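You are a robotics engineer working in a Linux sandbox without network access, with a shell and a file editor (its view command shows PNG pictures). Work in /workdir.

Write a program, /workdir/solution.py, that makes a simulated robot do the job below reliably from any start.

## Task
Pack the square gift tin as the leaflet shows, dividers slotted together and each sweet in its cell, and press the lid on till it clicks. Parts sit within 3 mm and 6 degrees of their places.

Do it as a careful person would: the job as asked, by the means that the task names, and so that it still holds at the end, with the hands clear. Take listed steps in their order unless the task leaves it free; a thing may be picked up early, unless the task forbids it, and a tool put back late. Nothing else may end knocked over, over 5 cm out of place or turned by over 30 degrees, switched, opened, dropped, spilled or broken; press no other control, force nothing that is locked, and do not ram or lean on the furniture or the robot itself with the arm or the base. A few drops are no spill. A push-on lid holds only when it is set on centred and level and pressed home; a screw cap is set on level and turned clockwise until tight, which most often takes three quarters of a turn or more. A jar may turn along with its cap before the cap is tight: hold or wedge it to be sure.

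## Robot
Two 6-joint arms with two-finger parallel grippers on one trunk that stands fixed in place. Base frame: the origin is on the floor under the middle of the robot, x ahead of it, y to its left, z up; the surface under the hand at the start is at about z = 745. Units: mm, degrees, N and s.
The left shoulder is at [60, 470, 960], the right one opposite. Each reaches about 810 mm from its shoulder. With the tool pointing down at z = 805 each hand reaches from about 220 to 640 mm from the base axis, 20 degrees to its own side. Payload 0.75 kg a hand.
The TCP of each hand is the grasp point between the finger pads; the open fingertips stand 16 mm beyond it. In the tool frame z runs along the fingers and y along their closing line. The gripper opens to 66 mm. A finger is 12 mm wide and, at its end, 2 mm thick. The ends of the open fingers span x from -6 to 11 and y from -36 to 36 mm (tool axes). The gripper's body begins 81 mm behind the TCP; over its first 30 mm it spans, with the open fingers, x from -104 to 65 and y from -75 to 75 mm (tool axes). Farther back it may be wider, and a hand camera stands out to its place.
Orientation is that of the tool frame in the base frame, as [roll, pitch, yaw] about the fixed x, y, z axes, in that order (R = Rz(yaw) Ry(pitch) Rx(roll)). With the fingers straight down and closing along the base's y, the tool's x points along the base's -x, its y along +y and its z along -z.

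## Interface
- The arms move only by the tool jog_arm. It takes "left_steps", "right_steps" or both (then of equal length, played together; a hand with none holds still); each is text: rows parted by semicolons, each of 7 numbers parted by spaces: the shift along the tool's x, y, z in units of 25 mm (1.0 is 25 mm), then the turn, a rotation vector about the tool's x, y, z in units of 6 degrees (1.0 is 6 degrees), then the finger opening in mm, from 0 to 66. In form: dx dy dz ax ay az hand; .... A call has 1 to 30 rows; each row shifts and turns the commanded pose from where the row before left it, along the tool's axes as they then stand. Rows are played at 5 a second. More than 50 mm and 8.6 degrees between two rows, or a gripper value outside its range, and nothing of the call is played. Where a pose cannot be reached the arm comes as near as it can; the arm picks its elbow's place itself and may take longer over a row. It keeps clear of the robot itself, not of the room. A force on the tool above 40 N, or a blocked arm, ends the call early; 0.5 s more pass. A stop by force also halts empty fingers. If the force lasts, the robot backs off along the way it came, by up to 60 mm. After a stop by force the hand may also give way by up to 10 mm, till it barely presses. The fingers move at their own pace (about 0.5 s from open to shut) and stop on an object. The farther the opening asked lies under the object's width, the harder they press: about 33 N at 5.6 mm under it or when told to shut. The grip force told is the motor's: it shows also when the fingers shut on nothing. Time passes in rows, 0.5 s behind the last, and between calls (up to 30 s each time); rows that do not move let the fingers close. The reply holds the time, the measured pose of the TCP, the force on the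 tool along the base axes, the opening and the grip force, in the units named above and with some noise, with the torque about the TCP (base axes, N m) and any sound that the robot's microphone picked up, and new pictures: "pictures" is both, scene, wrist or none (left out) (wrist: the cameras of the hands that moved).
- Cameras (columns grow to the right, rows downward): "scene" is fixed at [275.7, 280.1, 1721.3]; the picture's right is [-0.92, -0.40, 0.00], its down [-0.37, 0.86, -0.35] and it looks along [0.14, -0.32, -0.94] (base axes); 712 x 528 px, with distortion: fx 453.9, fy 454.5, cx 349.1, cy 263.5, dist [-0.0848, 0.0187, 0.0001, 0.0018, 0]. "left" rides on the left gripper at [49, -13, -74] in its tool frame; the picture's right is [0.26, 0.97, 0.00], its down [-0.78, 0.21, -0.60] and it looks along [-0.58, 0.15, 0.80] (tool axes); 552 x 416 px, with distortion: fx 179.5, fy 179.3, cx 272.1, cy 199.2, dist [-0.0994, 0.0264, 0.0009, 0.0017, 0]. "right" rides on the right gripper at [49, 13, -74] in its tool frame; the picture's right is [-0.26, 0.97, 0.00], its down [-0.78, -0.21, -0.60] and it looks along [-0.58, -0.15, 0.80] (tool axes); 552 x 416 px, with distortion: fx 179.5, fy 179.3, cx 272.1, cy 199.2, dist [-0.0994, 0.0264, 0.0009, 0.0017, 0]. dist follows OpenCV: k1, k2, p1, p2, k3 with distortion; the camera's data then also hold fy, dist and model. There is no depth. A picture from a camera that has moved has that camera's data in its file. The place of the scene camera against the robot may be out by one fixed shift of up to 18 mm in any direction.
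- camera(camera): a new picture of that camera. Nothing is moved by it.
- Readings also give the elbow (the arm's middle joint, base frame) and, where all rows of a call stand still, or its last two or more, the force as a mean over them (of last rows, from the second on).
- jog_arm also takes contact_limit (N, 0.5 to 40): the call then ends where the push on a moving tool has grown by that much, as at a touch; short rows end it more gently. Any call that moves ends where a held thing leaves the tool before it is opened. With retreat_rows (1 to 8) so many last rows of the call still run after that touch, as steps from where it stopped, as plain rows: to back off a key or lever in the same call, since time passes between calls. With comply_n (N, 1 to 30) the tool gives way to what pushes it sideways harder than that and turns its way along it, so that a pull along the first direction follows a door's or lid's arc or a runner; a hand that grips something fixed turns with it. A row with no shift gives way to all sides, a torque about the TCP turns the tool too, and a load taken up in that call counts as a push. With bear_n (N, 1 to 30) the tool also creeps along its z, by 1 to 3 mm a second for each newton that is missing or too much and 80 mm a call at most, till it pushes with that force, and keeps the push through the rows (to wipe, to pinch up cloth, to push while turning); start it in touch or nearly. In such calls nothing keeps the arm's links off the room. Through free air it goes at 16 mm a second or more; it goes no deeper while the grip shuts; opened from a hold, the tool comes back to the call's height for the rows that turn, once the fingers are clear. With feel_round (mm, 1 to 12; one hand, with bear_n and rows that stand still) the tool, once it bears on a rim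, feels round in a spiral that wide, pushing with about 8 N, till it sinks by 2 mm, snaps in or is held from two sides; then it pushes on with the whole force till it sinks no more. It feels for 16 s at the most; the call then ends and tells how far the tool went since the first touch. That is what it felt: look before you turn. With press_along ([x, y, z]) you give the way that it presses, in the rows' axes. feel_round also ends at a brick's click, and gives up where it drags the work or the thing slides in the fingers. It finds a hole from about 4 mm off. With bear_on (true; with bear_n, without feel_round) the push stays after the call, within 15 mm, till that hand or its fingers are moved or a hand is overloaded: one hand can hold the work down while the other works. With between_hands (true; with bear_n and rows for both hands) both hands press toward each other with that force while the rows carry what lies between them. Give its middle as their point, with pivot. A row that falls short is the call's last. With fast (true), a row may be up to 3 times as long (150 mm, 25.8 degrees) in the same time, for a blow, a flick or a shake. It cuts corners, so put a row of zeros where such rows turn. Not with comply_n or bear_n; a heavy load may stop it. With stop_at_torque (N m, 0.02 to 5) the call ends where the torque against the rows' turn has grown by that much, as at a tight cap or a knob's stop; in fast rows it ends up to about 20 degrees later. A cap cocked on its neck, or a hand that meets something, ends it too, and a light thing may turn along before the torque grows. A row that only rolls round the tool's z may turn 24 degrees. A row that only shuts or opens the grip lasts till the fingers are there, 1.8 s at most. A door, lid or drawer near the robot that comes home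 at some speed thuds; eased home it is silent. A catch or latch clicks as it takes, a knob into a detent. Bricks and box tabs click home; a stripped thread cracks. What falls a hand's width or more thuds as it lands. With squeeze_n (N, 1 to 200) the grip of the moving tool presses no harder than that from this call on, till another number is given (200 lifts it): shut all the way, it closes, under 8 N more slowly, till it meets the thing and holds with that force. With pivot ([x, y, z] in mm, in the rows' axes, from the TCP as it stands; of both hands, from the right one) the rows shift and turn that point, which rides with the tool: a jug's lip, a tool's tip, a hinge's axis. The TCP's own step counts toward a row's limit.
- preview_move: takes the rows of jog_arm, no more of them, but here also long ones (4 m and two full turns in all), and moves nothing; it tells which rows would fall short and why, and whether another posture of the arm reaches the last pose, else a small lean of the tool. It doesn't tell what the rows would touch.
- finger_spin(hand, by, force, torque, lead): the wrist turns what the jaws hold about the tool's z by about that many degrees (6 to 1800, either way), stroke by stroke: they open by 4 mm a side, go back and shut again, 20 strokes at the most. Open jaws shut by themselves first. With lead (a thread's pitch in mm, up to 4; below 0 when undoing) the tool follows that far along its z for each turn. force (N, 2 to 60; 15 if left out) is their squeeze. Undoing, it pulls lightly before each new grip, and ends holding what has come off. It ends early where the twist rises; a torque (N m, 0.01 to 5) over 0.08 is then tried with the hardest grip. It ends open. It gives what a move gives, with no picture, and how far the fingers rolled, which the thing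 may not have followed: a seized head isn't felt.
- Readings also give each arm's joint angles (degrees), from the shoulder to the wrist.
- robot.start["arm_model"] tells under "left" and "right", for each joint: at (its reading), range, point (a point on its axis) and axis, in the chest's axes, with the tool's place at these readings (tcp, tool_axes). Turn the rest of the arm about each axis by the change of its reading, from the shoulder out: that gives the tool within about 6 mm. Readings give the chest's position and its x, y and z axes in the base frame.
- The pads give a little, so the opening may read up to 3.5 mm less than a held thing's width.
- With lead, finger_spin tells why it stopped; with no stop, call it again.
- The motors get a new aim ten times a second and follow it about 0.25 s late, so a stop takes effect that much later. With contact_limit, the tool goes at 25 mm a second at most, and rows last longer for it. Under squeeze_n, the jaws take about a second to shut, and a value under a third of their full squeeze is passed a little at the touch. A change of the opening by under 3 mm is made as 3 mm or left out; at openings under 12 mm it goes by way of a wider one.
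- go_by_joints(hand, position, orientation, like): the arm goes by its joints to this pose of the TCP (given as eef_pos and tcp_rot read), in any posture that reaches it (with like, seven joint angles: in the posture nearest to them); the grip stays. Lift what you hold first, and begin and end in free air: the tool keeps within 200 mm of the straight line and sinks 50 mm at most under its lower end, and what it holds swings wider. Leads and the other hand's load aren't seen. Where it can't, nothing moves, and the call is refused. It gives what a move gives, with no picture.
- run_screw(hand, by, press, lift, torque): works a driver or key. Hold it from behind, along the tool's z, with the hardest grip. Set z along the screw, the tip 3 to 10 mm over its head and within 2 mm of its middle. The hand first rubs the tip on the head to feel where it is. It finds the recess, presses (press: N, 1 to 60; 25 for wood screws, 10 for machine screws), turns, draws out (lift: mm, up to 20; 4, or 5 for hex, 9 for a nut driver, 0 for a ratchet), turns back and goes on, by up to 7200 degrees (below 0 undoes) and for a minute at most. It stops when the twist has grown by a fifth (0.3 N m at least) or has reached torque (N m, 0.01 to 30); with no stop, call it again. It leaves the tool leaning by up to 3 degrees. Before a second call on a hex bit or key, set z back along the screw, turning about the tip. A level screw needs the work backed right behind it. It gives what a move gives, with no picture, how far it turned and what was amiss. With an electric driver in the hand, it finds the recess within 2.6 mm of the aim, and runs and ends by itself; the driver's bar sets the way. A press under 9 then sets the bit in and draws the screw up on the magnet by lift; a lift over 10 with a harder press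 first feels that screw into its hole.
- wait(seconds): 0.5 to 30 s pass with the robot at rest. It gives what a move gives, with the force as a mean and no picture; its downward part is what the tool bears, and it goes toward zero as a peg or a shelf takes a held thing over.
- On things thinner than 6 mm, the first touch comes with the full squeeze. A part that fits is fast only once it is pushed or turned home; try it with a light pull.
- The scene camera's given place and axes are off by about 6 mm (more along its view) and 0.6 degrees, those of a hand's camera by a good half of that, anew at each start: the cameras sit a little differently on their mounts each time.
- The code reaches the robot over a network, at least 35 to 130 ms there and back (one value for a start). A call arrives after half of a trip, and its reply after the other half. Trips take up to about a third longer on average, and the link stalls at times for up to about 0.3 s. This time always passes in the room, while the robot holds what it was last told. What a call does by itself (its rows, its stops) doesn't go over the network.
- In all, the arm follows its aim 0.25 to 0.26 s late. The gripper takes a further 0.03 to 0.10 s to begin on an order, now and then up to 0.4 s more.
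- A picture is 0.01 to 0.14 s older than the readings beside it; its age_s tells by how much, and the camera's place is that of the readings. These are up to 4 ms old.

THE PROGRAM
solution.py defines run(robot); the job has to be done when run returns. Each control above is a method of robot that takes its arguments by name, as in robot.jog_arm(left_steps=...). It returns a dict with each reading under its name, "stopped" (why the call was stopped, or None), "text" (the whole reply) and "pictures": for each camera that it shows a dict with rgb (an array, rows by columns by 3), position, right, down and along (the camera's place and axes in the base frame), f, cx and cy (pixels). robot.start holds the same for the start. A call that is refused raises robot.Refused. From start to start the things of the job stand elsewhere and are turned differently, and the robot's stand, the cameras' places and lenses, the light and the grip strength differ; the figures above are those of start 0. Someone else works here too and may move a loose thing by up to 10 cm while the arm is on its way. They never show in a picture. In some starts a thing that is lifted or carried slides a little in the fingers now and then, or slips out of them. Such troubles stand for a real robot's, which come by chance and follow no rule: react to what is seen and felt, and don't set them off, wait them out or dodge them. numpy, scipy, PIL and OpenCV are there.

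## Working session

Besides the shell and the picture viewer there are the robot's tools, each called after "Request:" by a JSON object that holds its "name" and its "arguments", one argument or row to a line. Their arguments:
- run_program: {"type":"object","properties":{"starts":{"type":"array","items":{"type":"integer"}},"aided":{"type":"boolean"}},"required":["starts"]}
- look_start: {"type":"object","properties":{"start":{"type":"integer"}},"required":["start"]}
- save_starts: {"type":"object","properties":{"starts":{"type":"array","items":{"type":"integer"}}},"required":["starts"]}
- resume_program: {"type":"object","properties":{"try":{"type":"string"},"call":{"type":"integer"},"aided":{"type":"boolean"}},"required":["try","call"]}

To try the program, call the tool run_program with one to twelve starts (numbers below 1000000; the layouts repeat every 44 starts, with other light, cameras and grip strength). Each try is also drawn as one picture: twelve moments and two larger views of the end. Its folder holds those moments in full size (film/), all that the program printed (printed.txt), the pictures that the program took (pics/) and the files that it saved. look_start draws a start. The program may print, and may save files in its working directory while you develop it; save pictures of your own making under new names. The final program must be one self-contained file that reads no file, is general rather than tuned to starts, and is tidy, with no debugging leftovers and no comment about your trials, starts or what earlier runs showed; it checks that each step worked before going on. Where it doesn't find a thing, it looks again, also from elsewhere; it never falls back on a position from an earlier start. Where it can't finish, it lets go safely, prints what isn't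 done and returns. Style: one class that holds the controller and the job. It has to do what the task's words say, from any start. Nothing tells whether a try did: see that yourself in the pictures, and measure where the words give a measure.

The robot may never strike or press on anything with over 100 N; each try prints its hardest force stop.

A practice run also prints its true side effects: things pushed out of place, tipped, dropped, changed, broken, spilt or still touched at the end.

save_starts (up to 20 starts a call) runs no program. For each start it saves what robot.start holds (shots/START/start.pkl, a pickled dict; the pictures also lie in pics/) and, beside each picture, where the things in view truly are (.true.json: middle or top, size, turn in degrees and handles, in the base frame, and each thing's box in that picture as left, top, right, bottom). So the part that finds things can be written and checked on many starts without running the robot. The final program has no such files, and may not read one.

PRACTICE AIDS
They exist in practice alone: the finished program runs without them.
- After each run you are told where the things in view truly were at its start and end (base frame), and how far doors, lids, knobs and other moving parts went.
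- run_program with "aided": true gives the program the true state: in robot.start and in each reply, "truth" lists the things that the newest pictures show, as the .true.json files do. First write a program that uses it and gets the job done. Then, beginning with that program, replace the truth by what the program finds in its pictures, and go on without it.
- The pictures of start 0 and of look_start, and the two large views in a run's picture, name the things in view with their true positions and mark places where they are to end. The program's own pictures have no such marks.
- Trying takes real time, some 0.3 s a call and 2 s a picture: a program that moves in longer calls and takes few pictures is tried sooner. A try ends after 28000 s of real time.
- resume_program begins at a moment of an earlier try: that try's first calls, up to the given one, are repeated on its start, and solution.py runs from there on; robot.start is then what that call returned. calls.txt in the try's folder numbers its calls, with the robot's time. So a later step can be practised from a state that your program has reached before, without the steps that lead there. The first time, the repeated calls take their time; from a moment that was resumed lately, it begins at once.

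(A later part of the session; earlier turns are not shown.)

```bash
cd /workdir && ls && wc -l src/*.py && cat runs/011_start0/log.txt | tail -n 260
```

```text
__pycache__
build.sh
cal1.pkl
cal1.py
cal2.pkl
cal2.py
cal3.pkl
cal3.py
cal4.py
cal5.pkl
cal5.py
cal6.py
dv.py
exp
fr.py
fr2.py
lay.py
mont.py
pics
runs
sh.py
shots
solution.py
src
start0
sv.py
t1.py
t2.py
t3.py
t4.py
t5.py
t6.py
t7.py
t8.py
v
vt.py
  188 src/a_geo.py
  358 src/b_vis.py
  189 src/c_plan.py
  142 src/d_ctl.py
  176 src/e_see.py
  111 src/f_hand.py
   98 src/g_job.py
   75 src/z_dev.py
 1337 total
      #83 move l [379.  -10.  880.2] miss [ 0.3 -0.4  2.9] trim [-0.03 -0.   -0.03  0.01 -0.07 -0.18] F [-5.4, 7.0, -1.0] gap 0.0
    fit tin [28] at [368.1 -11.6 745. ] 79.4 d [-0.1  0.2  0.  -0.2 -0.2  0.2] n 186 0.95
   learn left True stay 1 +3.6 [ 0.17 -0.4   0.35 -1.75  0.88  0.49] [ 0.63  2.24 -4.91  0.37 -0.06 -0.09]
      #86 move l [333.1 -82.5 932.4] miss [ 0.8  0.  -1. ] trim [-0.03 -0.01 -0.07 -0.04 -0.   -0.11] F [-1.8, 2.2, -1.0] gap 0.0
    fit tin [29] at [367.8 -11.8 745.3] 79.3 d [-0.2  0.3  0.3 -0.1 -0.4  0.1] n 190 0.96
   learn left True stay 1 +5.0 [ 0.17 -0.38  0.33 -1.76  0.89  0.53] [ 0.58  2.21 -5.02  0.36 -0.05 -0.09]
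      #89 move l [332.8  57.5 911. ] miss [-1.8 -1.  -1. ] trim [ 0.03 -0.03 -0.1  -0.01  0.04 -0.04] F [0.3, -0.6, -0.8] gap 0.0
    fit tin [30] at [368.1 -10.2 744.5] 79.4 d [ 1.4  0.2 -0.5 -0.2 -0.2  0.1] n 216 1.00
   learn left True stay 1 +13.3 [ 0.17 -0.29  0.18 -1.75  0.91  0.56] [ 0.57  2.29 -5.03  0.4  -0.06 -0.11]
      #91 move l [345.6 -42.  953.2] miss [ 0.1  1.9 -1.6] trim [ 0.01 -0.01 -0.19 -0.02  0.01  0.03] F [0.4, 1.4, -0.6] gap 0.0
    fit tin [31] at [367.2 -11.3 744.8] 79.5 d [ 0.3  1.4 -0.2  0.1 -0.5  0.3] n 219 1.00
   learn left True stay 1 +24.8 [ 0.16 -0.32  0.21 -1.72  0.91  0.54] [ 0.5   2.14 -4.89  0.39 -0.01 -0.11]
  calibrated ('left', 5) guides -42.5 [368.32 -11.81 745.  ] 79.3
SNAP 92 ('card', array([  0., -30.,   4.])) t 222
    plan left card [291. 252.] [374.  18.] cost 0.6 lean -0 roll 0 yaw -70 -> -11
      #93 fingers l (48,) {} 47.8 0.0
      #94 move l [290.7 252.3 845. ] miss [ 1.1 -1.7  1. ] trim [ 0.04 -0.01 -0.12 -0.01  0.03  0.02] F [0.0, -0.4, -0.8] gap 47.8
      #95 move l [290.7 252.3 835.9] miss [-0. -0. -1.] trim [ 0.03 -0.05 -0.14 -0.    0.08 -0.  ] F [-0.1, -1.1, -0.6] gap 47.8
    fit card [32] at [291.5 253.1 752.9] -70.3 d [-0.4  1.1 -0.   0.   0.  -0.2] n 73 0.99
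      #97 fingers l (18.4,) {} 18.8 0.0
      #98 move l [291.5 253.1 787.9] miss [-0.9  0.6 -0.9] trim [ 0.02 -0.06 -0.2   0.04  0.14 -0.1 ] F [-0.8, 0.3, -1.9] gap 18.8
    fit card [33] at [292.  253.2 752.9] -70.3 d [ 0.1  0.5 -0.   0.   0.   0.1] n 60 0.97
      #100 move l [292.  253.2 766.9] miss [-0.2  0.7 -0.1] trim [ 0.03 -0.06 -0.21 -0.03  0.12 -0.  ] F [0.5, 0.3, -0.7] gap 18.8
      #101 fingers l (0, 200) {} 1.5 33.0
      #101 fingers r (0,) {} 0.0 25.9
      #102 move r [ 334.4 -219.3  877. ] miss [0.9 0.5 0. ] trim [ 0.11  0.13 -0.23  0.08 -0.01 -0.02] F [3.1, 2.1, -0.6] gap 0.0
      #103 move l [291.9 253.6 829. ] miss [-0.2 -0.1  0.7] trim [ 0.02 -0.05 -0.17  0.01  0.03  0.01] F [-0.8, 0.1, -0.4] gap 1.5
      #104 move l [373.4  17.7 829. ] miss [0.1 0.5 2.4] trim [ 0.    0.01 -0.15  0.03 -0.07  0.06] F [-4.4, 5.5, -1.7] gap 1.4
    fit tin [34, 35] at [368.1 -11.9 744.9] 169.2 d [ 0.2  0.2 -0.1  0.1 -0.  -0.1] n 284 0.91
    fit tin [34] at [368.8 -12.1 744.9] 169.3 d [-0.7 -0.   0.1 -0.1  0.1  0.2] n 137 0.99
    fit tin [35] at [368.  -11.6 744.6] 169.2 d [ 0.2 -0.4 -0.2 -0.1 -0.1  0. ] n 163 0.93
    fit card [34, 35] at [372.1  18.7 818.1] -10.2 d [-1.9  0.5  0.6  0.7  0.5  0.3] n 113 0.96
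   follow card in tin [  1.89 -30.68  73.32] [   0.76    0.54 -179.35] tip [ 1.22 -0.36 13.35]
      #107 move l [377.7  16.6 823.4] miss [-1.   0.3 -3.6] trim [ 0.02 -0.08 -0.2   0.03 -0.01  0.07] F [-0.2, 0.5, -1.6] gap 1.3
      #108 move l [377.7  16.6 823.4] miss [-0.  -0.3  0.3] trim [ 0.03 -0.03 -0.28  0.02  0.09  0.08] F [-0.8, 1.9, -0.9] gap 1.3
    fit tin [36, 37] at [368.1 -11.6 744.9] 169.2 d [ 0.1 -0.3 -0.1  0.  -0.   0.1] n 280 0.95
    fit tin [36] at [368.7 -11.7 745. ] 169.4 d [-0.6 -0.1  0.1 -0.   0.1  0.1] n 126 1.00
    fit tin [37] at [368.  -11.5 744.6] 169.2 d [ 0.1 -0.1 -0.2  0.  -0.1 -0. ] n 161 0.94
    fit card [36, 37] at [376.9  16.1 810.9] -11.0 d [-0.2 -0.4  0.3 -0.  -0.2 -0.1] n 121 0.90
   follow card in tin [ -3.47 -28.89  66.04] [ -0.22  -4.33 179.75] tip [ 1.43  0.05 13.06]
      #111 move l [376.5  17.4 813.2] miss [ 0.3 -1.3  2.6] trim [ 0.02  0.   -0.18  0.08  0.03 -0.03] F [-1.4, 1.5, 0.0] gap 1.3
      #112 move l [376.5  17.4 813.2] miss [ 0.7 -0.6  3.4] trim [ 0.01  0.03 -0.03  0.08 -0.14  0.03] F [-0.1, 0.4, 0.0] gap 1.3
      #113 move l [376.5  17.4 813.2] miss [ 1.  -0.9  2.1] trim [-0.    0.05  0.06  0.11 -0.16  0.05] F [-3.7, 5.4, -0.7] gap 1.3
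      #114 move l [376.5  17.4 813.2] miss [ 0.   1.2 -1.1] trim [-0.01  0.07 -0.05  0.07 -0.1   0.02] F [0.2, 0.5, 0.2] gap 1.3
      #115 move l [376.5  17.4 813.2] miss [-0.  -0.2  0.1] trim [-0.02  0.06 -0.03  0.1  -0.12 -0.01] F [-2.8, 4.4, -1.3] gap 1.3
      #116 move l [372.2  18.2 812.4] miss [ 1.4  0.  -2. ] trim [-0.02  0.06 -0.03  0.1  -0.12 -0.01] F [1.6, -1.7, 0.0] gap 1.2
      #117 move l [372.2  18.2 803.9] miss [ 1.  -0.5  0.2] trim [-0.02  0.06 -0.03  0.1  -0.12 -0.01] F [1.5, -2.5, 0.4] gap 1.2
    fit tin [38, 39] at [366.8 -11.5 744.9] 169.5 d [ 1.3  0.1 -0.1  0.1 -0.   0.2] n 245 0.86
    fit tin [38] at [367.6 -11.6 745. ] 169.6 d [-0.8 -0.1  0.1 -0.   0.   0.1] n 123 1.00
    fit tin [39] at [366.7 -11.4 744.7] 169.4 d [ 0.1 -0.1 -0.2  0.  -0.1 -0.1] n 133 0.83
    fit card [38, 39] at [371.4  17.5 789.6] -10.7 d [-0.2 -0.  -1.6 -0.8 -0.2 -0.1] n 131 0.92
   follow card in tin [  0.75 -29.28  44.76] [ -0.6   -0.22 179.86] tip [ 1.65 -0.13 14.69]
      #120 move l [373.9  17.7 801.5] miss [0.4 0.5 0.2] trim [-0.02  0.07 -0.03  0.06 -0.12 -0.06] F [-1.4, 2.1, 1.0] gap 1.2
    fit tin [40, 41] at [366.7 -11.4 744.9] 169.4 d [ 0.1 -0.1 -0.1  0.1 -0.  -0. ] n 240 0.84
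    fit tin [40] at [367.7 -11.5 745.1] 169.6 d [-1.  -0.1  0.1 -0.   0.1  0.1] n 118 0.98
    fit tin [41] at [366.6 -11.3 744.7] 169.4 d [ 0.1 -0.1 -0.2  0.  -0.1 -0. ] n 136 0.83
    fit card [40, 41] at [372.7  18.2 788.2] -10.7 d [-0.1 -0.   1.   0.6 -0.   0. ] n 135 0.96
   follow card in tin [ -0.44 -30.16  43.35] [  0.62  -0.1  179.88] tip [ 1.71  0.04 13.72]
      #123 move l [373.9  17.9 780.6] miss [ 0.   0.1 -0.1] trim [-0.02  0.07 -0.03  0.06 -0.12 -0.06] F [-0.4, 2.1, 0.0] gap 1.2
    fit tin [42, 43] at [367.  -11.9 744.9] 169.3 d [-0.3  0.5 -0.1  0.1  0.  -0.1] n 232 0.87
    fit tin [42] at [367.7 -11.9 745. ] 169.4 d [-0.7 -0.1  0.1  0.   0.   0.2] n 108 1.00
    fit tin [43] at [366.8 -11.8 744.5] 169.2 d [ 0.2 -0.1 -0.3  0.  -0.1 -0. ] n 142 0.88
    fit card [42, 43] at [372.4  17.6 767.3] -10.7 d [ 0.2 -0.1  0.4  0.1  0.  -0. ] n 107 0.76
   follow card in tin [  0.15 -30.04  22.42] [   0.06    0.09 -179.91] tip [ 1.46  0.21 13.32]
      #126 move l [374.   17.5 758.2] miss [ 0.9 -0.4  3.9] trim [-0.02  0.07 -0.03  0.06 -0.12 -0.06] F [-3.2, 3.7, 4.0] gap 1.2
    fit tin [44, 45] at [367.5 -12.3 744.9] 169.1 d [-0.6  0.3 -0.1  0.  -0.  -0.1] n 236 0.92
    fit tin [44] at [368.5 -12.3 745. ] 169.3 d [-1.  -0.2  0.1  0.1  0.   0.2] n 83 0.97
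    fit tin [45] at [367.4 -12.1 744.5] 169.1 d [ 0.1 -0.1 -0.4  0.  -0.  -0. ] n 166 0.97
    fit card [44, 45] at [367.4  17.7 748.9] -10.9 d [-6.4 -0.1 -0.   0.1  0.1 -0.1] n 107 0.85
   follow card in tin [  5.79 -29.47   3.93] [   0.07   -0.08 -179.98] tip [ 7.81  0.33 13.36]
      #129 move l [380.9  16.  748.3] miss [ 0.3 -6.8 13.6] trim [-0.02  0.07 -0.03  0.06 -0.12 -0.06] F [-4.6, 5.6, 10.4] gap 1.2
    fit tin [46, 47] at [372.8 -20.  744.7] 168.6 d [-6.6  6.5 -0.3  0.   0.  -0.5] n 236 0.94
    fit tin [46] at [373.3 -20.  744.8] 168.8 d [-0.5 -0.1  0.1  0.   0.   0.1] n 82 0.95
    fit tin [47] at [372.7 -19.8 744.3] 168.6 d [ 0.1 -0.1 -0.4  0.  -0.1 -0.1] n 161 0.96
    fit card [46, 47] at [376.5   9.3 748.7] -11.4 d [ 3.1  0.2  0.1  0.2  0.7 -0.1] n 113 0.88
   follow card in tin [  2.16 -29.44   3.93] [ -0.8   -0.11 179.99] tip [ 4.61  0.19 13.34]
      #132 move l [381.2   9.2 761.9] miss [ 0.7 -0.8  2. ] trim [-0.02  0.07 -0.03  0.06 -0.12 -0.06] F [-3.8, 5.5, 0.1] gap 1.2
      #133 fingers l (13.2,) {} 13.2 0.1
      #134 move l [382.1   8.3 815. ] miss [-1.1  0.4 -5.6] trim [-0.01 -0.14  0.04  0.08 -0.16 -0.03] F [1.6, -1.8, -1.2] gap 13.2
    fit tin [48, 49] at [373.3 -21.2 745. ] 168.5 d [-0.8  1.1 -0.   0.1  0.  -0.1] n 292 0.87
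    fit tin [48] at [374.3 -21.3 745.3] 168.7 d [-1.  -0.1  0.3 -0.1  0.   0.2] n 120 0.99
    fit tin [49] at [373.2 -20.8 744.5] 168.6 d [ 0.2 -0.3 -0.5 -0.  -0.1  0. ] n 195 0.91
    fit card [48, 49] at [379.2   8.1 748.5] 168.4 d [-0.   0.2 -0.4 -0.6  0.2 -0.1] n 135 0.79
  OFFSET card [  0. -30.   4.] [-0.    0.2  -0.45 -0.64  0.19 -0.1 ]
SNAP 136 ('card', array([ 0., 30.,  4.])) t 278
    plan left card [329. 265.] [367. -51.] cost 1.5 lean -8 roll 0 yaw -70 -> -11
      #137 fingers l (48,) {} 48.2 0.0
      #138 move l [381.1   8.8 845. ] miss [-0.2  0.2 -4.5] trim [-0.01 -0.28  0.05  0.08 -0.11 -0.08] F [0.6, -1.6, -0.5] gap 48.2
      #139 move l [328.7 265.4 845. ] miss [ 1.1 -1.7  0.9] trim [ 0.04 -0.29  0.13  0.05 -0.09 -0.01] F [1.4, -0.8, -1.4] gap 48.2
      #140 move l [328.7 265.4 835.2] miss [-0.1 -0.5 -0.1] trim [ 0.09 -0.32  0.16 -0.   -0.13  0.05] F [1.4, -0.3, -1.2] gap 48.2
    fit card [50] at [328.8 266.5 752.2] -70.4 d [-1.   0.6 -0.   0.   0.  -0.1] n 58 0.95
      #142 fingers l (18.4,) {} 18.2 0.0
      #143 move l [328.8 266.5 787.2] miss [-1.   0.2 -0.4] trim [ 0.11 -0.31  0.11 -0.01 -0.1   0.1 ] F [1.2, -0.9, -1.9] gap 18.2
    fit card [51] at [329.4 266.6 752.2] -70.4 d [0.1 0.6 0.  0.  0.  0. ] n 55 0.95
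      #145 move l [329.4 266.6 766.2] miss [-2.1  1.3  1. ] trim [ 0.11 -0.19  0.01 -0.02 -0.19  0.12] F [-0.6, 0.0, -0.9] gap 18.2
      #146 move l [329.4 266.6 766.2] miss [-1.4  0.1  0.2] trim [ 0.13 -0.14 -0.08  0.07 -0.14  0.03] F [-3.0, 1.1, -1.0] gap 18.2
      #147 move l [329.4 266.6 766.2] miss [-0.5  0.8  0.2] trim [ 0.1  -0.11 -0.11  0.08 -0.18 -0.02] F [-0.7, -0.6, -1.2] gap 18.2
      #148 fingers l (0, 200) {} 1.5 33.1
      #148 fingers r (0,) {} 0.0 26.1
      #149 move r [ 278.3 -246.3  878.1] miss [-0.8 -0.3  0.1] trim [ 0.11  0.17 -0.27  0.08 -0.02 -0.11] F [-0.3, -1.0, -0.7] gap 0.0
      #150 move l [329.4 267.1 829.3] miss [0.  0.1 0.3] trim [ 0.12 -0.06 -0.16  0.04 -0.1   0.02] F [-0.7, 0.3, 0.5] gap 1.5
      #151 move l [366.6 -50.4 829.3] miss [ 0.8 -1.6  0.5] trim [ 0.12 -0.15  0.04  0.05 -0.13  0.02] F [3.6, -7.5, 1.1] gap 1.2
    fit tin [52, 53] at [373.9 -21.  744.7] 168.6 d [-0.5 -0.3 -0.3  0.   0.   0.1] n 231 0.94
    fit tin [52] at [374.  -21.1 744.8] 168.7 d [-0.2  0.   0.1 -0.1  0.   0.1] n 128 0.92
    fit tin [53] at [373.2 -20.8 744.6] 168.6 d [ 0.7 -0.1 -0.2  0.   0.1 -0. ] n 105 1.00
    fit card [52, 53] at [366.2 -51.9 812.5] -11.7 d [-1.8  0.3 -2.9  0.1  0.  -0.2] n 81 0.92
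   follow card in tin [ 1.4  31.86 67.77] [ -0.1   -0.15 179.68] tip [ 1.   -0.24 17.2 ]
      #154 move l [371.4 -51.3 827.2] miss [ 0.8  1.3 -7.1] trim [ 0.07 -0.39  0.11  0.06 -0.1   0.01] F [3.7, -7.1, -1.1] gap 1.2
      #155 move l [371.4 -51.3 827.2] miss [ 0.2  2.7 -6.4] trim [ 0.05 -0.63  0.23  0.01 -0.27  0.04] F [0.0, 0.0, -1.5] gap 1.2
      #156 move l [371.4 -51.3 827.2] miss [ 0.7 -0.9 -2.4] trim [ 0.04 -0.72  0.27  0.03 -0.17 -0.02] F [1.6, -2.7, -0.9] gap 1.2
      #157 move l [371.4 -51.3 827.2] miss [ 0.2  0.3 -0.6] trim [ 0.03 -0.73  0.25  0.04 -0.15 -0.11] F [4.8, -9.8, -0.8] gap 1.2
    fit tin [54, 55] at [373.5 -20.7 744.8] 168.5 d [ 0.4 -0.2 -0.2 -0.   0.1 -0.1] n 222 0.95
    fit tin [54] at [373.8 -20.8 744.9] 168.7 d [-0.3  0.   0.1 -0.   0.   0.2] n 111 0.91
    fit tin [55] at [373.3 -20.7 744.5] 168.6 d [ 0.2  0.  -0.3  0.1 -0.   0.1] n 108 1.00
    fit card [54, 55] at [371.3 -51.  809.6] -11.7 d [-0.3 -0.1  0.1  0.1  0.1 -0. ] n 84 0.94
   follow card in tin [-4.05 30.07 64.88] [  0.08  -3.76 179.81] tip [ 1.25 -0.1  17.13]
      #160 move l [369.6 -50.7 817.2] miss [ 0.7  0.8 -0.8] trim [-0.02 -0.73  0.19  0.09 -0.11 -0.15] F [-0.1, 0.4, -0.9] gap 1.2
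      #161 move l [369.6 -50.7 817.2] miss [0.3 0.2 0.8] trim [-0.03 -0.73  0.25  0.09 -0.18 -0.16] F [1.2, -1.3, -1.4] gap 1.2
      #162 move l [365.4 -49.8 816.4] miss [ 1.9 -0.8  1. ] trim [-0.03 -0.73  0.25  0.09 -0.18 -0.16] F [2.9, -4.7, -1.0] gap 1.2
      #163 move l [365.6 -49.9 807.9] miss [ 0.5 -2.9  7.8] trim [-0.03 -0.73  0.25  0.09 -0.18 -0.16] F [-3.4, 6.5, 0.0] gap 1.2
    fit tin [56, 57] at [373.5 -21.1 744.8] 168.5 d [-0.1  0.3 -0.2  0.1  0.1 -0. ] n 205 0.93
    fit tin [56] at [373.9 -21.1 744.9] 168.7 d [-0.4 -0.   0.1 -0.1 -0.1  0.2] n 104 0.90
    fit tin [57] at [373.  -20.8 744.5] 168.5 d [ 0.5 -0.2 -0.3  0.1 -0.   0.1] n 106 1.00
    fit card [56, 57] at [364.1 -52.9 798.6] -11.5 d [-0.6  0.  -0.1 -0.1 -0.1 -0.1] n 83 0.93
   follow card in tin [ 2.75 33.07 53.75] [ -0.72  -0.66 179.99] tip [ 1.87 -0.17 17.24]
      #166 move l [369.2 -50.9 804.1] miss [-0.5 -1.9  3.7] trim [-0.   -0.6   0.21  0.13 -0.1  -0.14] F [3.3, -8.1, 1.1] gap 1.2
      #167 move l [369.2 -50.9 804.1] miss [-0.2 -1.8  6.2] trim [ 0.02 -0.56  0.47  0.16 -0.33 -0.11] F [-1.7, 4.0, 0.2] gap 1.2
      #168 move l [369.2 -50.9 804.1] miss [ 0.5 -1.8  3.8] trim [ 0.03 -0.55  0.68  0.16 -0.42 -0.11] F [1.4, -2.5, -0.2] gap 1.2
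      #169 move l [369.2 -50.9 804.1] miss [0.3 0.  0.8] trim [ 0.04 -0.55  0.72  0.11 -0.46 -0.1 ] F [-3.2, 7.1, -0.6] gap 1.2
    fit tin [58, 59] at [374.3 -21.4 744.8] 168.6 d [-0.9  0.2 -0.2  0.1  0.1  0.1] n 213 0.93
    fit tin [58] at [374.8 -21.4 744.8] 168.8 d [-0.5 -0.1  0.  -0.  -0.   0.3] n 89 0.88
    fit tin [59] at [374.  -21.1 744.6] 168.7 d [ 0.4 -0.2 -0.2 -0.  -0.   0.1] n 126 1.00
    fit card [58, 59] at [367.8 -51.1 789.2] -11.6 d [ 0.2 -0.2  1.5  0.4  0.4  0. ] n 96 0.95
   follow card in tin [ 0.41 30.49 44.37] [  0.5    0.37 179.88] tip [ 1.5   0.14 15.79]
      #172 move l [369.8 -50.9 782.6] miss [ 0.1 -0.2  2.3] trim [ 0.04 -0.55  0.72  0.11 -0.46 -0.1 ] F [-0.2, 0.1, -0.4] gap 1.2
    fit tin [60, 61] at [374.8 -22.4 745. ] 168.5 d [-0.7  0.9 -0.   0.   0.2 -0. ] n 178 0.92
    fit tin [60] at [375.3 -22.4 745. ] 168.8 d [-0.5 -0.1  0.  -0.  -0.1  0.3] n 71 0.87
    fit tin [61] at [374.5 -21.9 744.5] 168.7 d [ 0.4 -0.4 -0.5  0.  -0.   0.1] n 110 0.99
    fit card [60, 61] at [368.2 -51.8 769.7] -11.6 d [-0.1 -0.3  0.2 -0.1 -0.2 -0.2] n 83 0.83
   follow card in tin [ 0.56 30.15 24.67] [ -0.22  -0.33 179.84] tip [ 1.62  0.43 15.54]
      #175 move l [370.5 -51.7 760.5] miss [ 1.2 -1.6  5.3] trim [ 0.04 -0.55  0.72  0.11 -0.46 -0.1 ] F [-2.9, 4.6, 0.9] gap 1.2
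    fit tin [62, 63] at [375.5 -24.1 745. ] 168.9 d [-1.   1.5  0.  -0.1 -0.   0.4] n 152 0.89
    fit tin [62] at [375.5 -24.1 745.1] 169.0 d [ 0.  -0.   0.1 -0.   0.1  0.1] n 58 0.84
    fit tin [63] at [375.6 -24.2 744.7] 168.8 d [-0.1  0.1 -0.3  0.1 -0.  -0.1] n 96 0.94
    fit card [62, 63] at [375.  -54.8 749.9] -11.6 d [ 5.4  0.1 -0.8  0.1 -0.3 -0. ] n 108 0.87
   follow card in tin [-5.35 30.25  4.92] [ -0.57  -0.98 179.51] tip [-3.68  0.3  16.38]
      #178 move l [366.2 -52.6 751.4] miss [ 6.1 -2.6 13.3] trim [ 0.04 -0.55  0.72  0.11 -0.46 -0.1 ] F [2.6, -2.7, 10.5] gap 1.2
    fit tin [64, 65] at [375.8 -25.3 744.7] 169.1 d [-0.5  1.2 -0.3  0.   0.   0.2] n 158 0.92
    fit tin [64] at [375.8 -25.3 744.8] 169.2 d [ 0.  -0.   0.  -0.   0.1  0.1] n 57 0.84
    fit tin [65] at [375.9 -25.3 744.5] 169.0 d [-0.1 -0.1 -0.2  0.1 -0.  -0.1] n 100 0.98
    fit card [64, 65] at [375.  -56.6 748.6] -11.5 d [-1.1  0.2  0.3  0.6  0.4 -0.3] n 109 0.88
   follow card in tin [-5.19 30.85  3.91] [ -0.12  -0.45 179.39] tip [-2.71  0.27 16.1 ]
      #181 move l [372.3 -55.2 764.7] miss [ 0.5 -0.7  1.2] trim [ 0.04 -0.55  0.72  0.11 -0.46 -0.1 ] F [1.8, -3.3, 0.0] gap 1.2
      #182 fingers l (13.2,) {} 13.2 0.1
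      #183 move l [372.7 -55.3 815. ] miss [-0.9  1.  -1.8] trim [ 0.04 -0.54  0.59  0.13 -0.44 -0.09] F [-2.8, 4.6, -1.4] gap 13.2
    fit tin [66, 67] at [376.5 -26.4 744.7] 168.7 d [-0.9  0.9 -0.3  0.1  0.2 -0.4] n 235 0.90
    fit tin [66] at [377.  -26.5 744.9] 169.0 d [-0.5  0.   0.1 -0.1 -0.   0.3] n 101 0.87
    fit tin [67] at [376.2 -25.9 744.4] 168.9 d [ 0.4 -0.3 -0.3  0.  -0.1  0.1] n 137 0.96
    fit card [66, 67] at [370.5 -56.3 748.3] 168.7 d [ 0.   0.5 -0.4 -0.8 -0.2 -0. ] n 134 0.80
  OFFSET card [ 0. 30.  4.] [ 0.03  0.52 -0.44 -0.79 -0.2  -0.05]
SNAP 185 ('card', array([-30.,   0.,   4.])) t 341
    plan left card [367. 279.] [406. -32.] cost 2.4 lean -12 roll 0 yaw -70 -> -101
      #186 fingers l (48,) {} 48.2 0.2
      #187 move l [372.4 -54.  845. ] miss [ 0.3 -1.9  1. ] trim [ 0.06 -0.75  0.89  0.14 -0.65 -0.15] F [2.6, -6.5, -0.4] gap 48.2
      #188 move l [366.7 278.6 845. ] miss [-0.2  2.7 -0.3] trim [-0.01 -0.64  0.7   0.08 -0.47 -0.09] F [3.1, -1.5, -1.0] gap 48.2
      #189 move l [366.7 278.6 836. ] miss [1.1 0.7 1.1] trim [-0.01 -0.56  0.67 -0.04 -0.38  0.04] F [2.6, -0.4, 1.2] gap 48.2
    fit card [68] at [366.5 279.4 753. ] -70.6 d [-0.8  0.1 -0.  -0.   0.  -0.4] n 58 0.98
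      #191 fingers l (18.4,) {} 18.2 0.2
      #192 move l [366.5 279.4 788. ] miss [-1.7  0.8 -0.6] trim [-0.   -0.51  0.52 -0.02 -0.26  0.08] F [-0.7, -0.4, -1.1] gap 18.2
      #193 move l [366.5 279.4 788. ] miss [-2.3  1.  -0.6] trim [-0.01 -0.47  0.39  0.04 -0.25 -0.05] F [-0.9, 0.2, -0.5] gap 18.2
      #194 move l [366.5 279.4 788. ] miss [-1.9  0.7 -0.5] trim [ 0.03 -0.44  0.32 -0.06 -0.26  0.03] F [0.0, 0.7, -1.1] gap 18.2
      #195 move l [366.5 279.4 788. ] miss [ 0.1 -0.8  0.4] trim [ 0.07 -0.4   0.27 -0.03 -0.16  0.02] F [0.4, 0.6, -0.7] gap 18.2
    fit card [69] at [366.6 280.2 753. ] -70.6 d [-0.7  0.4 -0.   0.   0.  -0. ] n 48 0.84
      #197 move l [366.6 280.2 767. ] miss [-2.6  1.1 -1. ] trim [ 0.11 -0.38  0.15 -0.12 -0.13  0.11] F [-2.1, 0.8, -0.4] gap 18.2
      #198 move l [366.6 280.2 767. ] miss [ 0.1 -0.5  0.6] trim [ 0.12 -0.37  0.18 -0.14 -0.18  0.15] F [-1.1, 0.7, 0.1] gap 18.2
      #199 fingers l (0, 200) {} 1.5 32.9
      #199 fingers r (0,) {} 0.0 26.0
      #200 move r [ 317.3 -230.3  878.1] miss [-2.   0.4 -2.4] trim [ 0.    0.08 -0.28  0.2  -0.02 -0.21] F [-0.4, -1.0, -0.7] gap 0.0
      #201 move l [367.3 279.7 829.6] miss [ 0.2 -0.1  0.4] trim [ 0.12 -0.33  0.14 -0.1  -0.1   0.08] F [1.3, -0.3, -0.5] gap 1.5
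      #202 move l [405.7 -33.  829.6] miss [ 0.2 -0.6  5.1] trim [ 0.13 -0.26  0.3  -0.12 -0.28  0.1 ] F [-5.8, 7.5, -0.9] gap 1.5
    fit tin [70, 71] at [377.5 -27.1 745. ] 168.8 d [-1.1  0.5  0.   0.1 -0.   0.1] n 184 0.79
    fit tin [70] at [377.4 -27.2 745.2] 168.9 d [ 0.1  0.1  0.2 -0.2  0.1  0.1] n 111 0.99
    fit tin [71] at [376.  -26.4 744.6] 168.9 d [ 1.6 -0.4 -0.5  0.   0.   0.1] n 118 1.00
    fit card [70, 71] at [406.2 -33.3 820.6] -102.1 d [-1.1 -0.1  0.4  0.   0.7 -0.7] n 73 0.90
   follow card in tin [-29.42   0.63  75.54] [ 0.24  0.8  89.12] tip [ 1.67  0.11 14.19]
      #205 move l [406.2 -37.2 824.6] miss [ 0.5  1.4 -6.5] trim [ 0.11 -0.44  0.3  -0.17 -0.22  0.22] F [6.5, -7.1, -1.0] gap 1.5
      #206 move l [406.2 -37.2 824.6] miss [-0.   0.9 -3.6] trim [ 0.1  -0.53  0.27 -0.18 -0.19  0.22] F [0.8, -0.5, -0.5] gap 1.5
      #207 move l [406.2 -37.2 824.6] miss [ 0.   0.7 -2.7] trim [ 0.08 -0.6   0.26 -0.16 -0.18  0.22] F [1.3, -1.9, -1.2] gap 1.5
      #208 move l [406.2 -37.2 824.6] miss [ 1.2  0.3 -1.1] trim [ 0.06 -0.62  0.24 -0.19 -0.09  0.21] F [5.9, -7.8, -0.5] gap 1.5
      #209 move l [406.2 -37.2 824.6] miss [-0.6  0.1  0.5] trim [ 0.04 -0.63  0.27 -0.11 -0.17  0.2 ] F [-2.2, 3.0, -2.1] gap 1.5
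    fit tin [72, 73] at [377.5 -27.  745.1] 168.8 d [-0.1 -0.1  0.1  0.1  0.  -0. ] n 187 0.82
    fit tin [72] at [377.4 -27.2 745.3] 168.9 d [ 0.1  0.2  0.1 -0.2  0.1  0.1] n 114 1.00
    fit tin [73] at [376.2 -26.4 744.7] 168.9 d [ 1.4 -0.3 -0.4  0.  -0.   0.1] n 113 1.00
    fit card [72, 73] at [405.4 -39.3 810.7] -100.9 d [ 1.2  0.2 -0.6 -0.3  0.5  0.3] n 64 0.85
   follow card in tin [-29.76   6.71  65.53] [-0.58 -3.54 90.29] tip [ 0.34 -0.22 14.8 ]
      #212 move l [406.4 -34.3 815.2] miss [-0.5 -0.  -4.3] trim [ 0.04 -0.75  0.25 -0.06 -0.1   0.11] F [3.0, -3.2, -1.9] gap 1.5
      #213 move l [406.4 -34.3 815.2] miss [0.6 0.1 0.2] trim [ 0.04 -0.76  0.29 -0.12 -0.12  0.15] F [6.4, -8.7, -0.9] gap 1.5
      #214 move l [407.3 -30.  814.4] miss [-0.6 -0.3  1.7] trim [ 0.04 -0.76  0.29 -0.12 -0.12  0.15] F [1.8, -3.4, -1.4] gap 1.5
      #215 move l [407.3 -30.1 805.9] miss [ 1.5 -0.9  8.2] trim [ 0.04 -0.76  0.29 -0.12 -0.12  0.15] F [0.0, -0.4, -0.1] gap 1.5
    fit tin [74, 75] at [377.7 -26.4 745. ] 168.9 d [-0.1 -0.7  0.   0.   0.   0.1] n 177 0.80
    fit tin [74] at [377.7 -26.5 745.2] 169.1 d [ 0.1  0.1  0.2 -0.2  0.1  0.1] n 99 0.99
    fit tin [75] at [376.4 -25.8 744.7] 169.0 d [ 1.5 -0.3 -0.4  0.1 -0.   0.1] n 119 1.00
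    fit card [74, 75] at [409.2 -30.2 800.1] -101.7 d [-2.3 -0.2  0.6  0.1  0.3 -0.3] n 63 0.90
   follow card in tin [-31.65  -2.26  55.12] [ 0.57 -0.11 89.38] tip [ 2.55 -0.01 14.21]
      #218 move l [406.7 -34.6 801.2] miss [ 3.9 -1.2 10.2] trim [-0.02 -0.59  0.53 -0.15 -0.28  0.08] F [-5.2, 7.7, 0.8] gap 1.5
      #219 move l [406.7 -34.6 801.2] miss [ 2.3 -1.6  6.6] trim [-0.06 -0.46  0.63 -0.08 -0.29  0.14] F [-0.5, 1.1, 1.4] gap 1.5
      #220 move l [406.7 -34.6 801.2] miss [ 1.2 -1.2  3.7] trim [-0.08 -0.34  0.58 -0.04 -0.19  0.15] F [1.0, 0.3, 0.0] gap 1.5
      #221 move l [406.7 -34.6 801.2] miss [ 0.9 -0.6  3.7] trim [-0.09 -0.22  0.55 -0.04 -0.15  0.1 ] F [0.7, -0.8, -0.3] gap 1.5
      #222 move l [406.7 -34.6 801.2] miss [0.5 0.1 3.5] trim [-0.11 -0.16  0.62 -0.03 -0.28  0.16] F [-1.8, 1.9, 1.9] gap 1.5
      #223 move l [406.7 -34.6 801.2] miss [0.8 0.2 1.7] trim [-0.12 -0.13  0.67 -0.06 -0.34  0.11] F [-3.4, 4.2, 1.0] gap 1.5
    fit tin [76, 77] at [377.6 -26.6 745. ] 168.8 d [ 0.1  0.3 -0.   0.   0.  -0.1] n 163 0.79
    fit tin [76] at [377.5 -26.6 745.1] 169.0 d [ 0.1  0.1  0.1 -0.2  0.   0.1] n 94 0.99
    fit tin [77] at [376.1 -26.  744.6] 168.9 d [ 1.6 -0.3 -0.4  0.  -0.   0.1] n 113 1.00
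    fit card [76, 77] at [407.5 -35.2 789.1] -100.9 d [ 1.8  0.2  0.2  0.5 -6.1  0.5] n 67 0.94
   follow card in tin [-31.11   2.66  44.1 ] [ 0.7  -5.99 90.28] tip [ 2.22 -0.09 13.83]
      #226 move l [406.5 -34.5 780.8] miss [ 1.4 -0.5  5.8] trim [-0.12 -0.13  0.67 -0.06 -0.34  0.11] F [-3.9, 5.6, 3.6] gap 1.5
    fit tin [78, 79] at [378.2 -27.  745.2] 168.9 d [-0.7  0.3  0.2 -0.  -0.   0.1] n 141 0.77
    fit tin [78] at [378.1 -27.2 745.3] 169.0 d [ 0.   0.3  0.1 -0.2 -0.   0.1] n 89 1.00
    fit tin [79] at [376.3 -26.3 744.6] 168.9 d [ 2.  -0.3 -0.6  0.1 -0.   0. ] n 94 1.00
    fit card [78, 79] at [407.3 -38.7 774.3] -100.8 d [  4.3  -0.2   1.1   0.  -15.8   0.4] n 65 0.93
   follow card in tin [-30.87   5.88  29.14] [  0.37 -15.96  90.28] tip [ 1.48  0.16 12.77]
      #229 move l [407.5 -34.3 758. ] miss [-12.   18.1  24.2] trim [-0.12 -0.13  0.67 -0.06 -0.34  0.11] F [-1.7, 3.3, 12.8] gap 1.5
    fit tin [80, 81] at [368.1 -12.4 744.8] 169.6 d [ 12.7 -12.4  -0.2   0.1  -0.1   0.8] n 126 0.80
    fit tin [80] at [367.8 -12.8 744.8] 169.8 d [ 0.2  0.5 -0.  -0.4 -0.   0.2] n 94 0.98
    fit tin [81] at [366.7 -11.6 744.4] 169.6 d [ 1.5 -0.5 -0.4 -0.   0.  -0. ] n 57 0.95
    fit card [80, 81] at [396.4 -17.5 769.9] -101.1 d [-0.1  0.4  0.7  0.7 -8.2  0.2] n 47 0.94
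   follow card in tin [-28.71   0.06  25.13] [  3.26 -11.39  89.21] tip [ 3.25 -0.07 11.78]
   #232 jog_arm {'left hand out of reach, approached as far as the arm can': 'row 10 (row 10: joint 2 at its end (1 is at the shoulder); short by 4.0 mm and 1.0 degrees)'} 
Traceback (most recent call last):
  File "solution.py", line 1332, in run
    try: main(job)
         ~~~~^^^^^
  File "solution.py", line 1337, in main
    def main(job): job.run()
                   ~~~~~~~^^
  File "solution.py", line 1261, in run
    self.fill()
    ~~~~~~~~~^^
  File "solution.py", line 1257, in fill
    self.pack(kind, place)
    ~~~~~~~~~^^^^^^^^^^^^^
  File "solution.py", line 1309, in pack
    s.snap((kind, place[:3, 3])); super().pack(kind, place)
                                  ~~~~~~~~~~~~^^^^^^^^^^^^^
  File "solution.py", line 1243, in pack
    self.slot_card(way, thing.pose, place)
    ~~~~~~~~~~~~~~^^^^^^^^^^^^^^^^^^^^^^^^
  File "solution.py", line 1140, in slot_card
    self.move(side, tilted(0.5, TIN_FLOOR - 14, 0), 3, learn=0)
    ~~~~~~~~~^^^^^^^^^^^^^^^^^^^^^^^^^^^^^^^^^^^^^^^^^^^^^^^^^^
  File "solution.py", line 1290, in move
    super().move(side, pose, *a, **k)
    ~~~~~~~~~~~~^^^^^^^^^^^^^^^^^^^^^
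  File "solution.py", line 835, in move
    self.play(side, aims + [aims[-1]] * 2 + [self.command(side, end)])
    ~~~~~~~~~^^^^^^^^^^^^^^^^^^^^^^^^^^^^^^^^^^^^^^^^^^^^^^^^^^^^^^^^^
  File "solution.py", line 813, in play
    raise RuntimeError(f"the {side} arm stopped: {reason}")
RuntimeError: the left arm stopped: left hand out of reach, approached as far as the arm can
```

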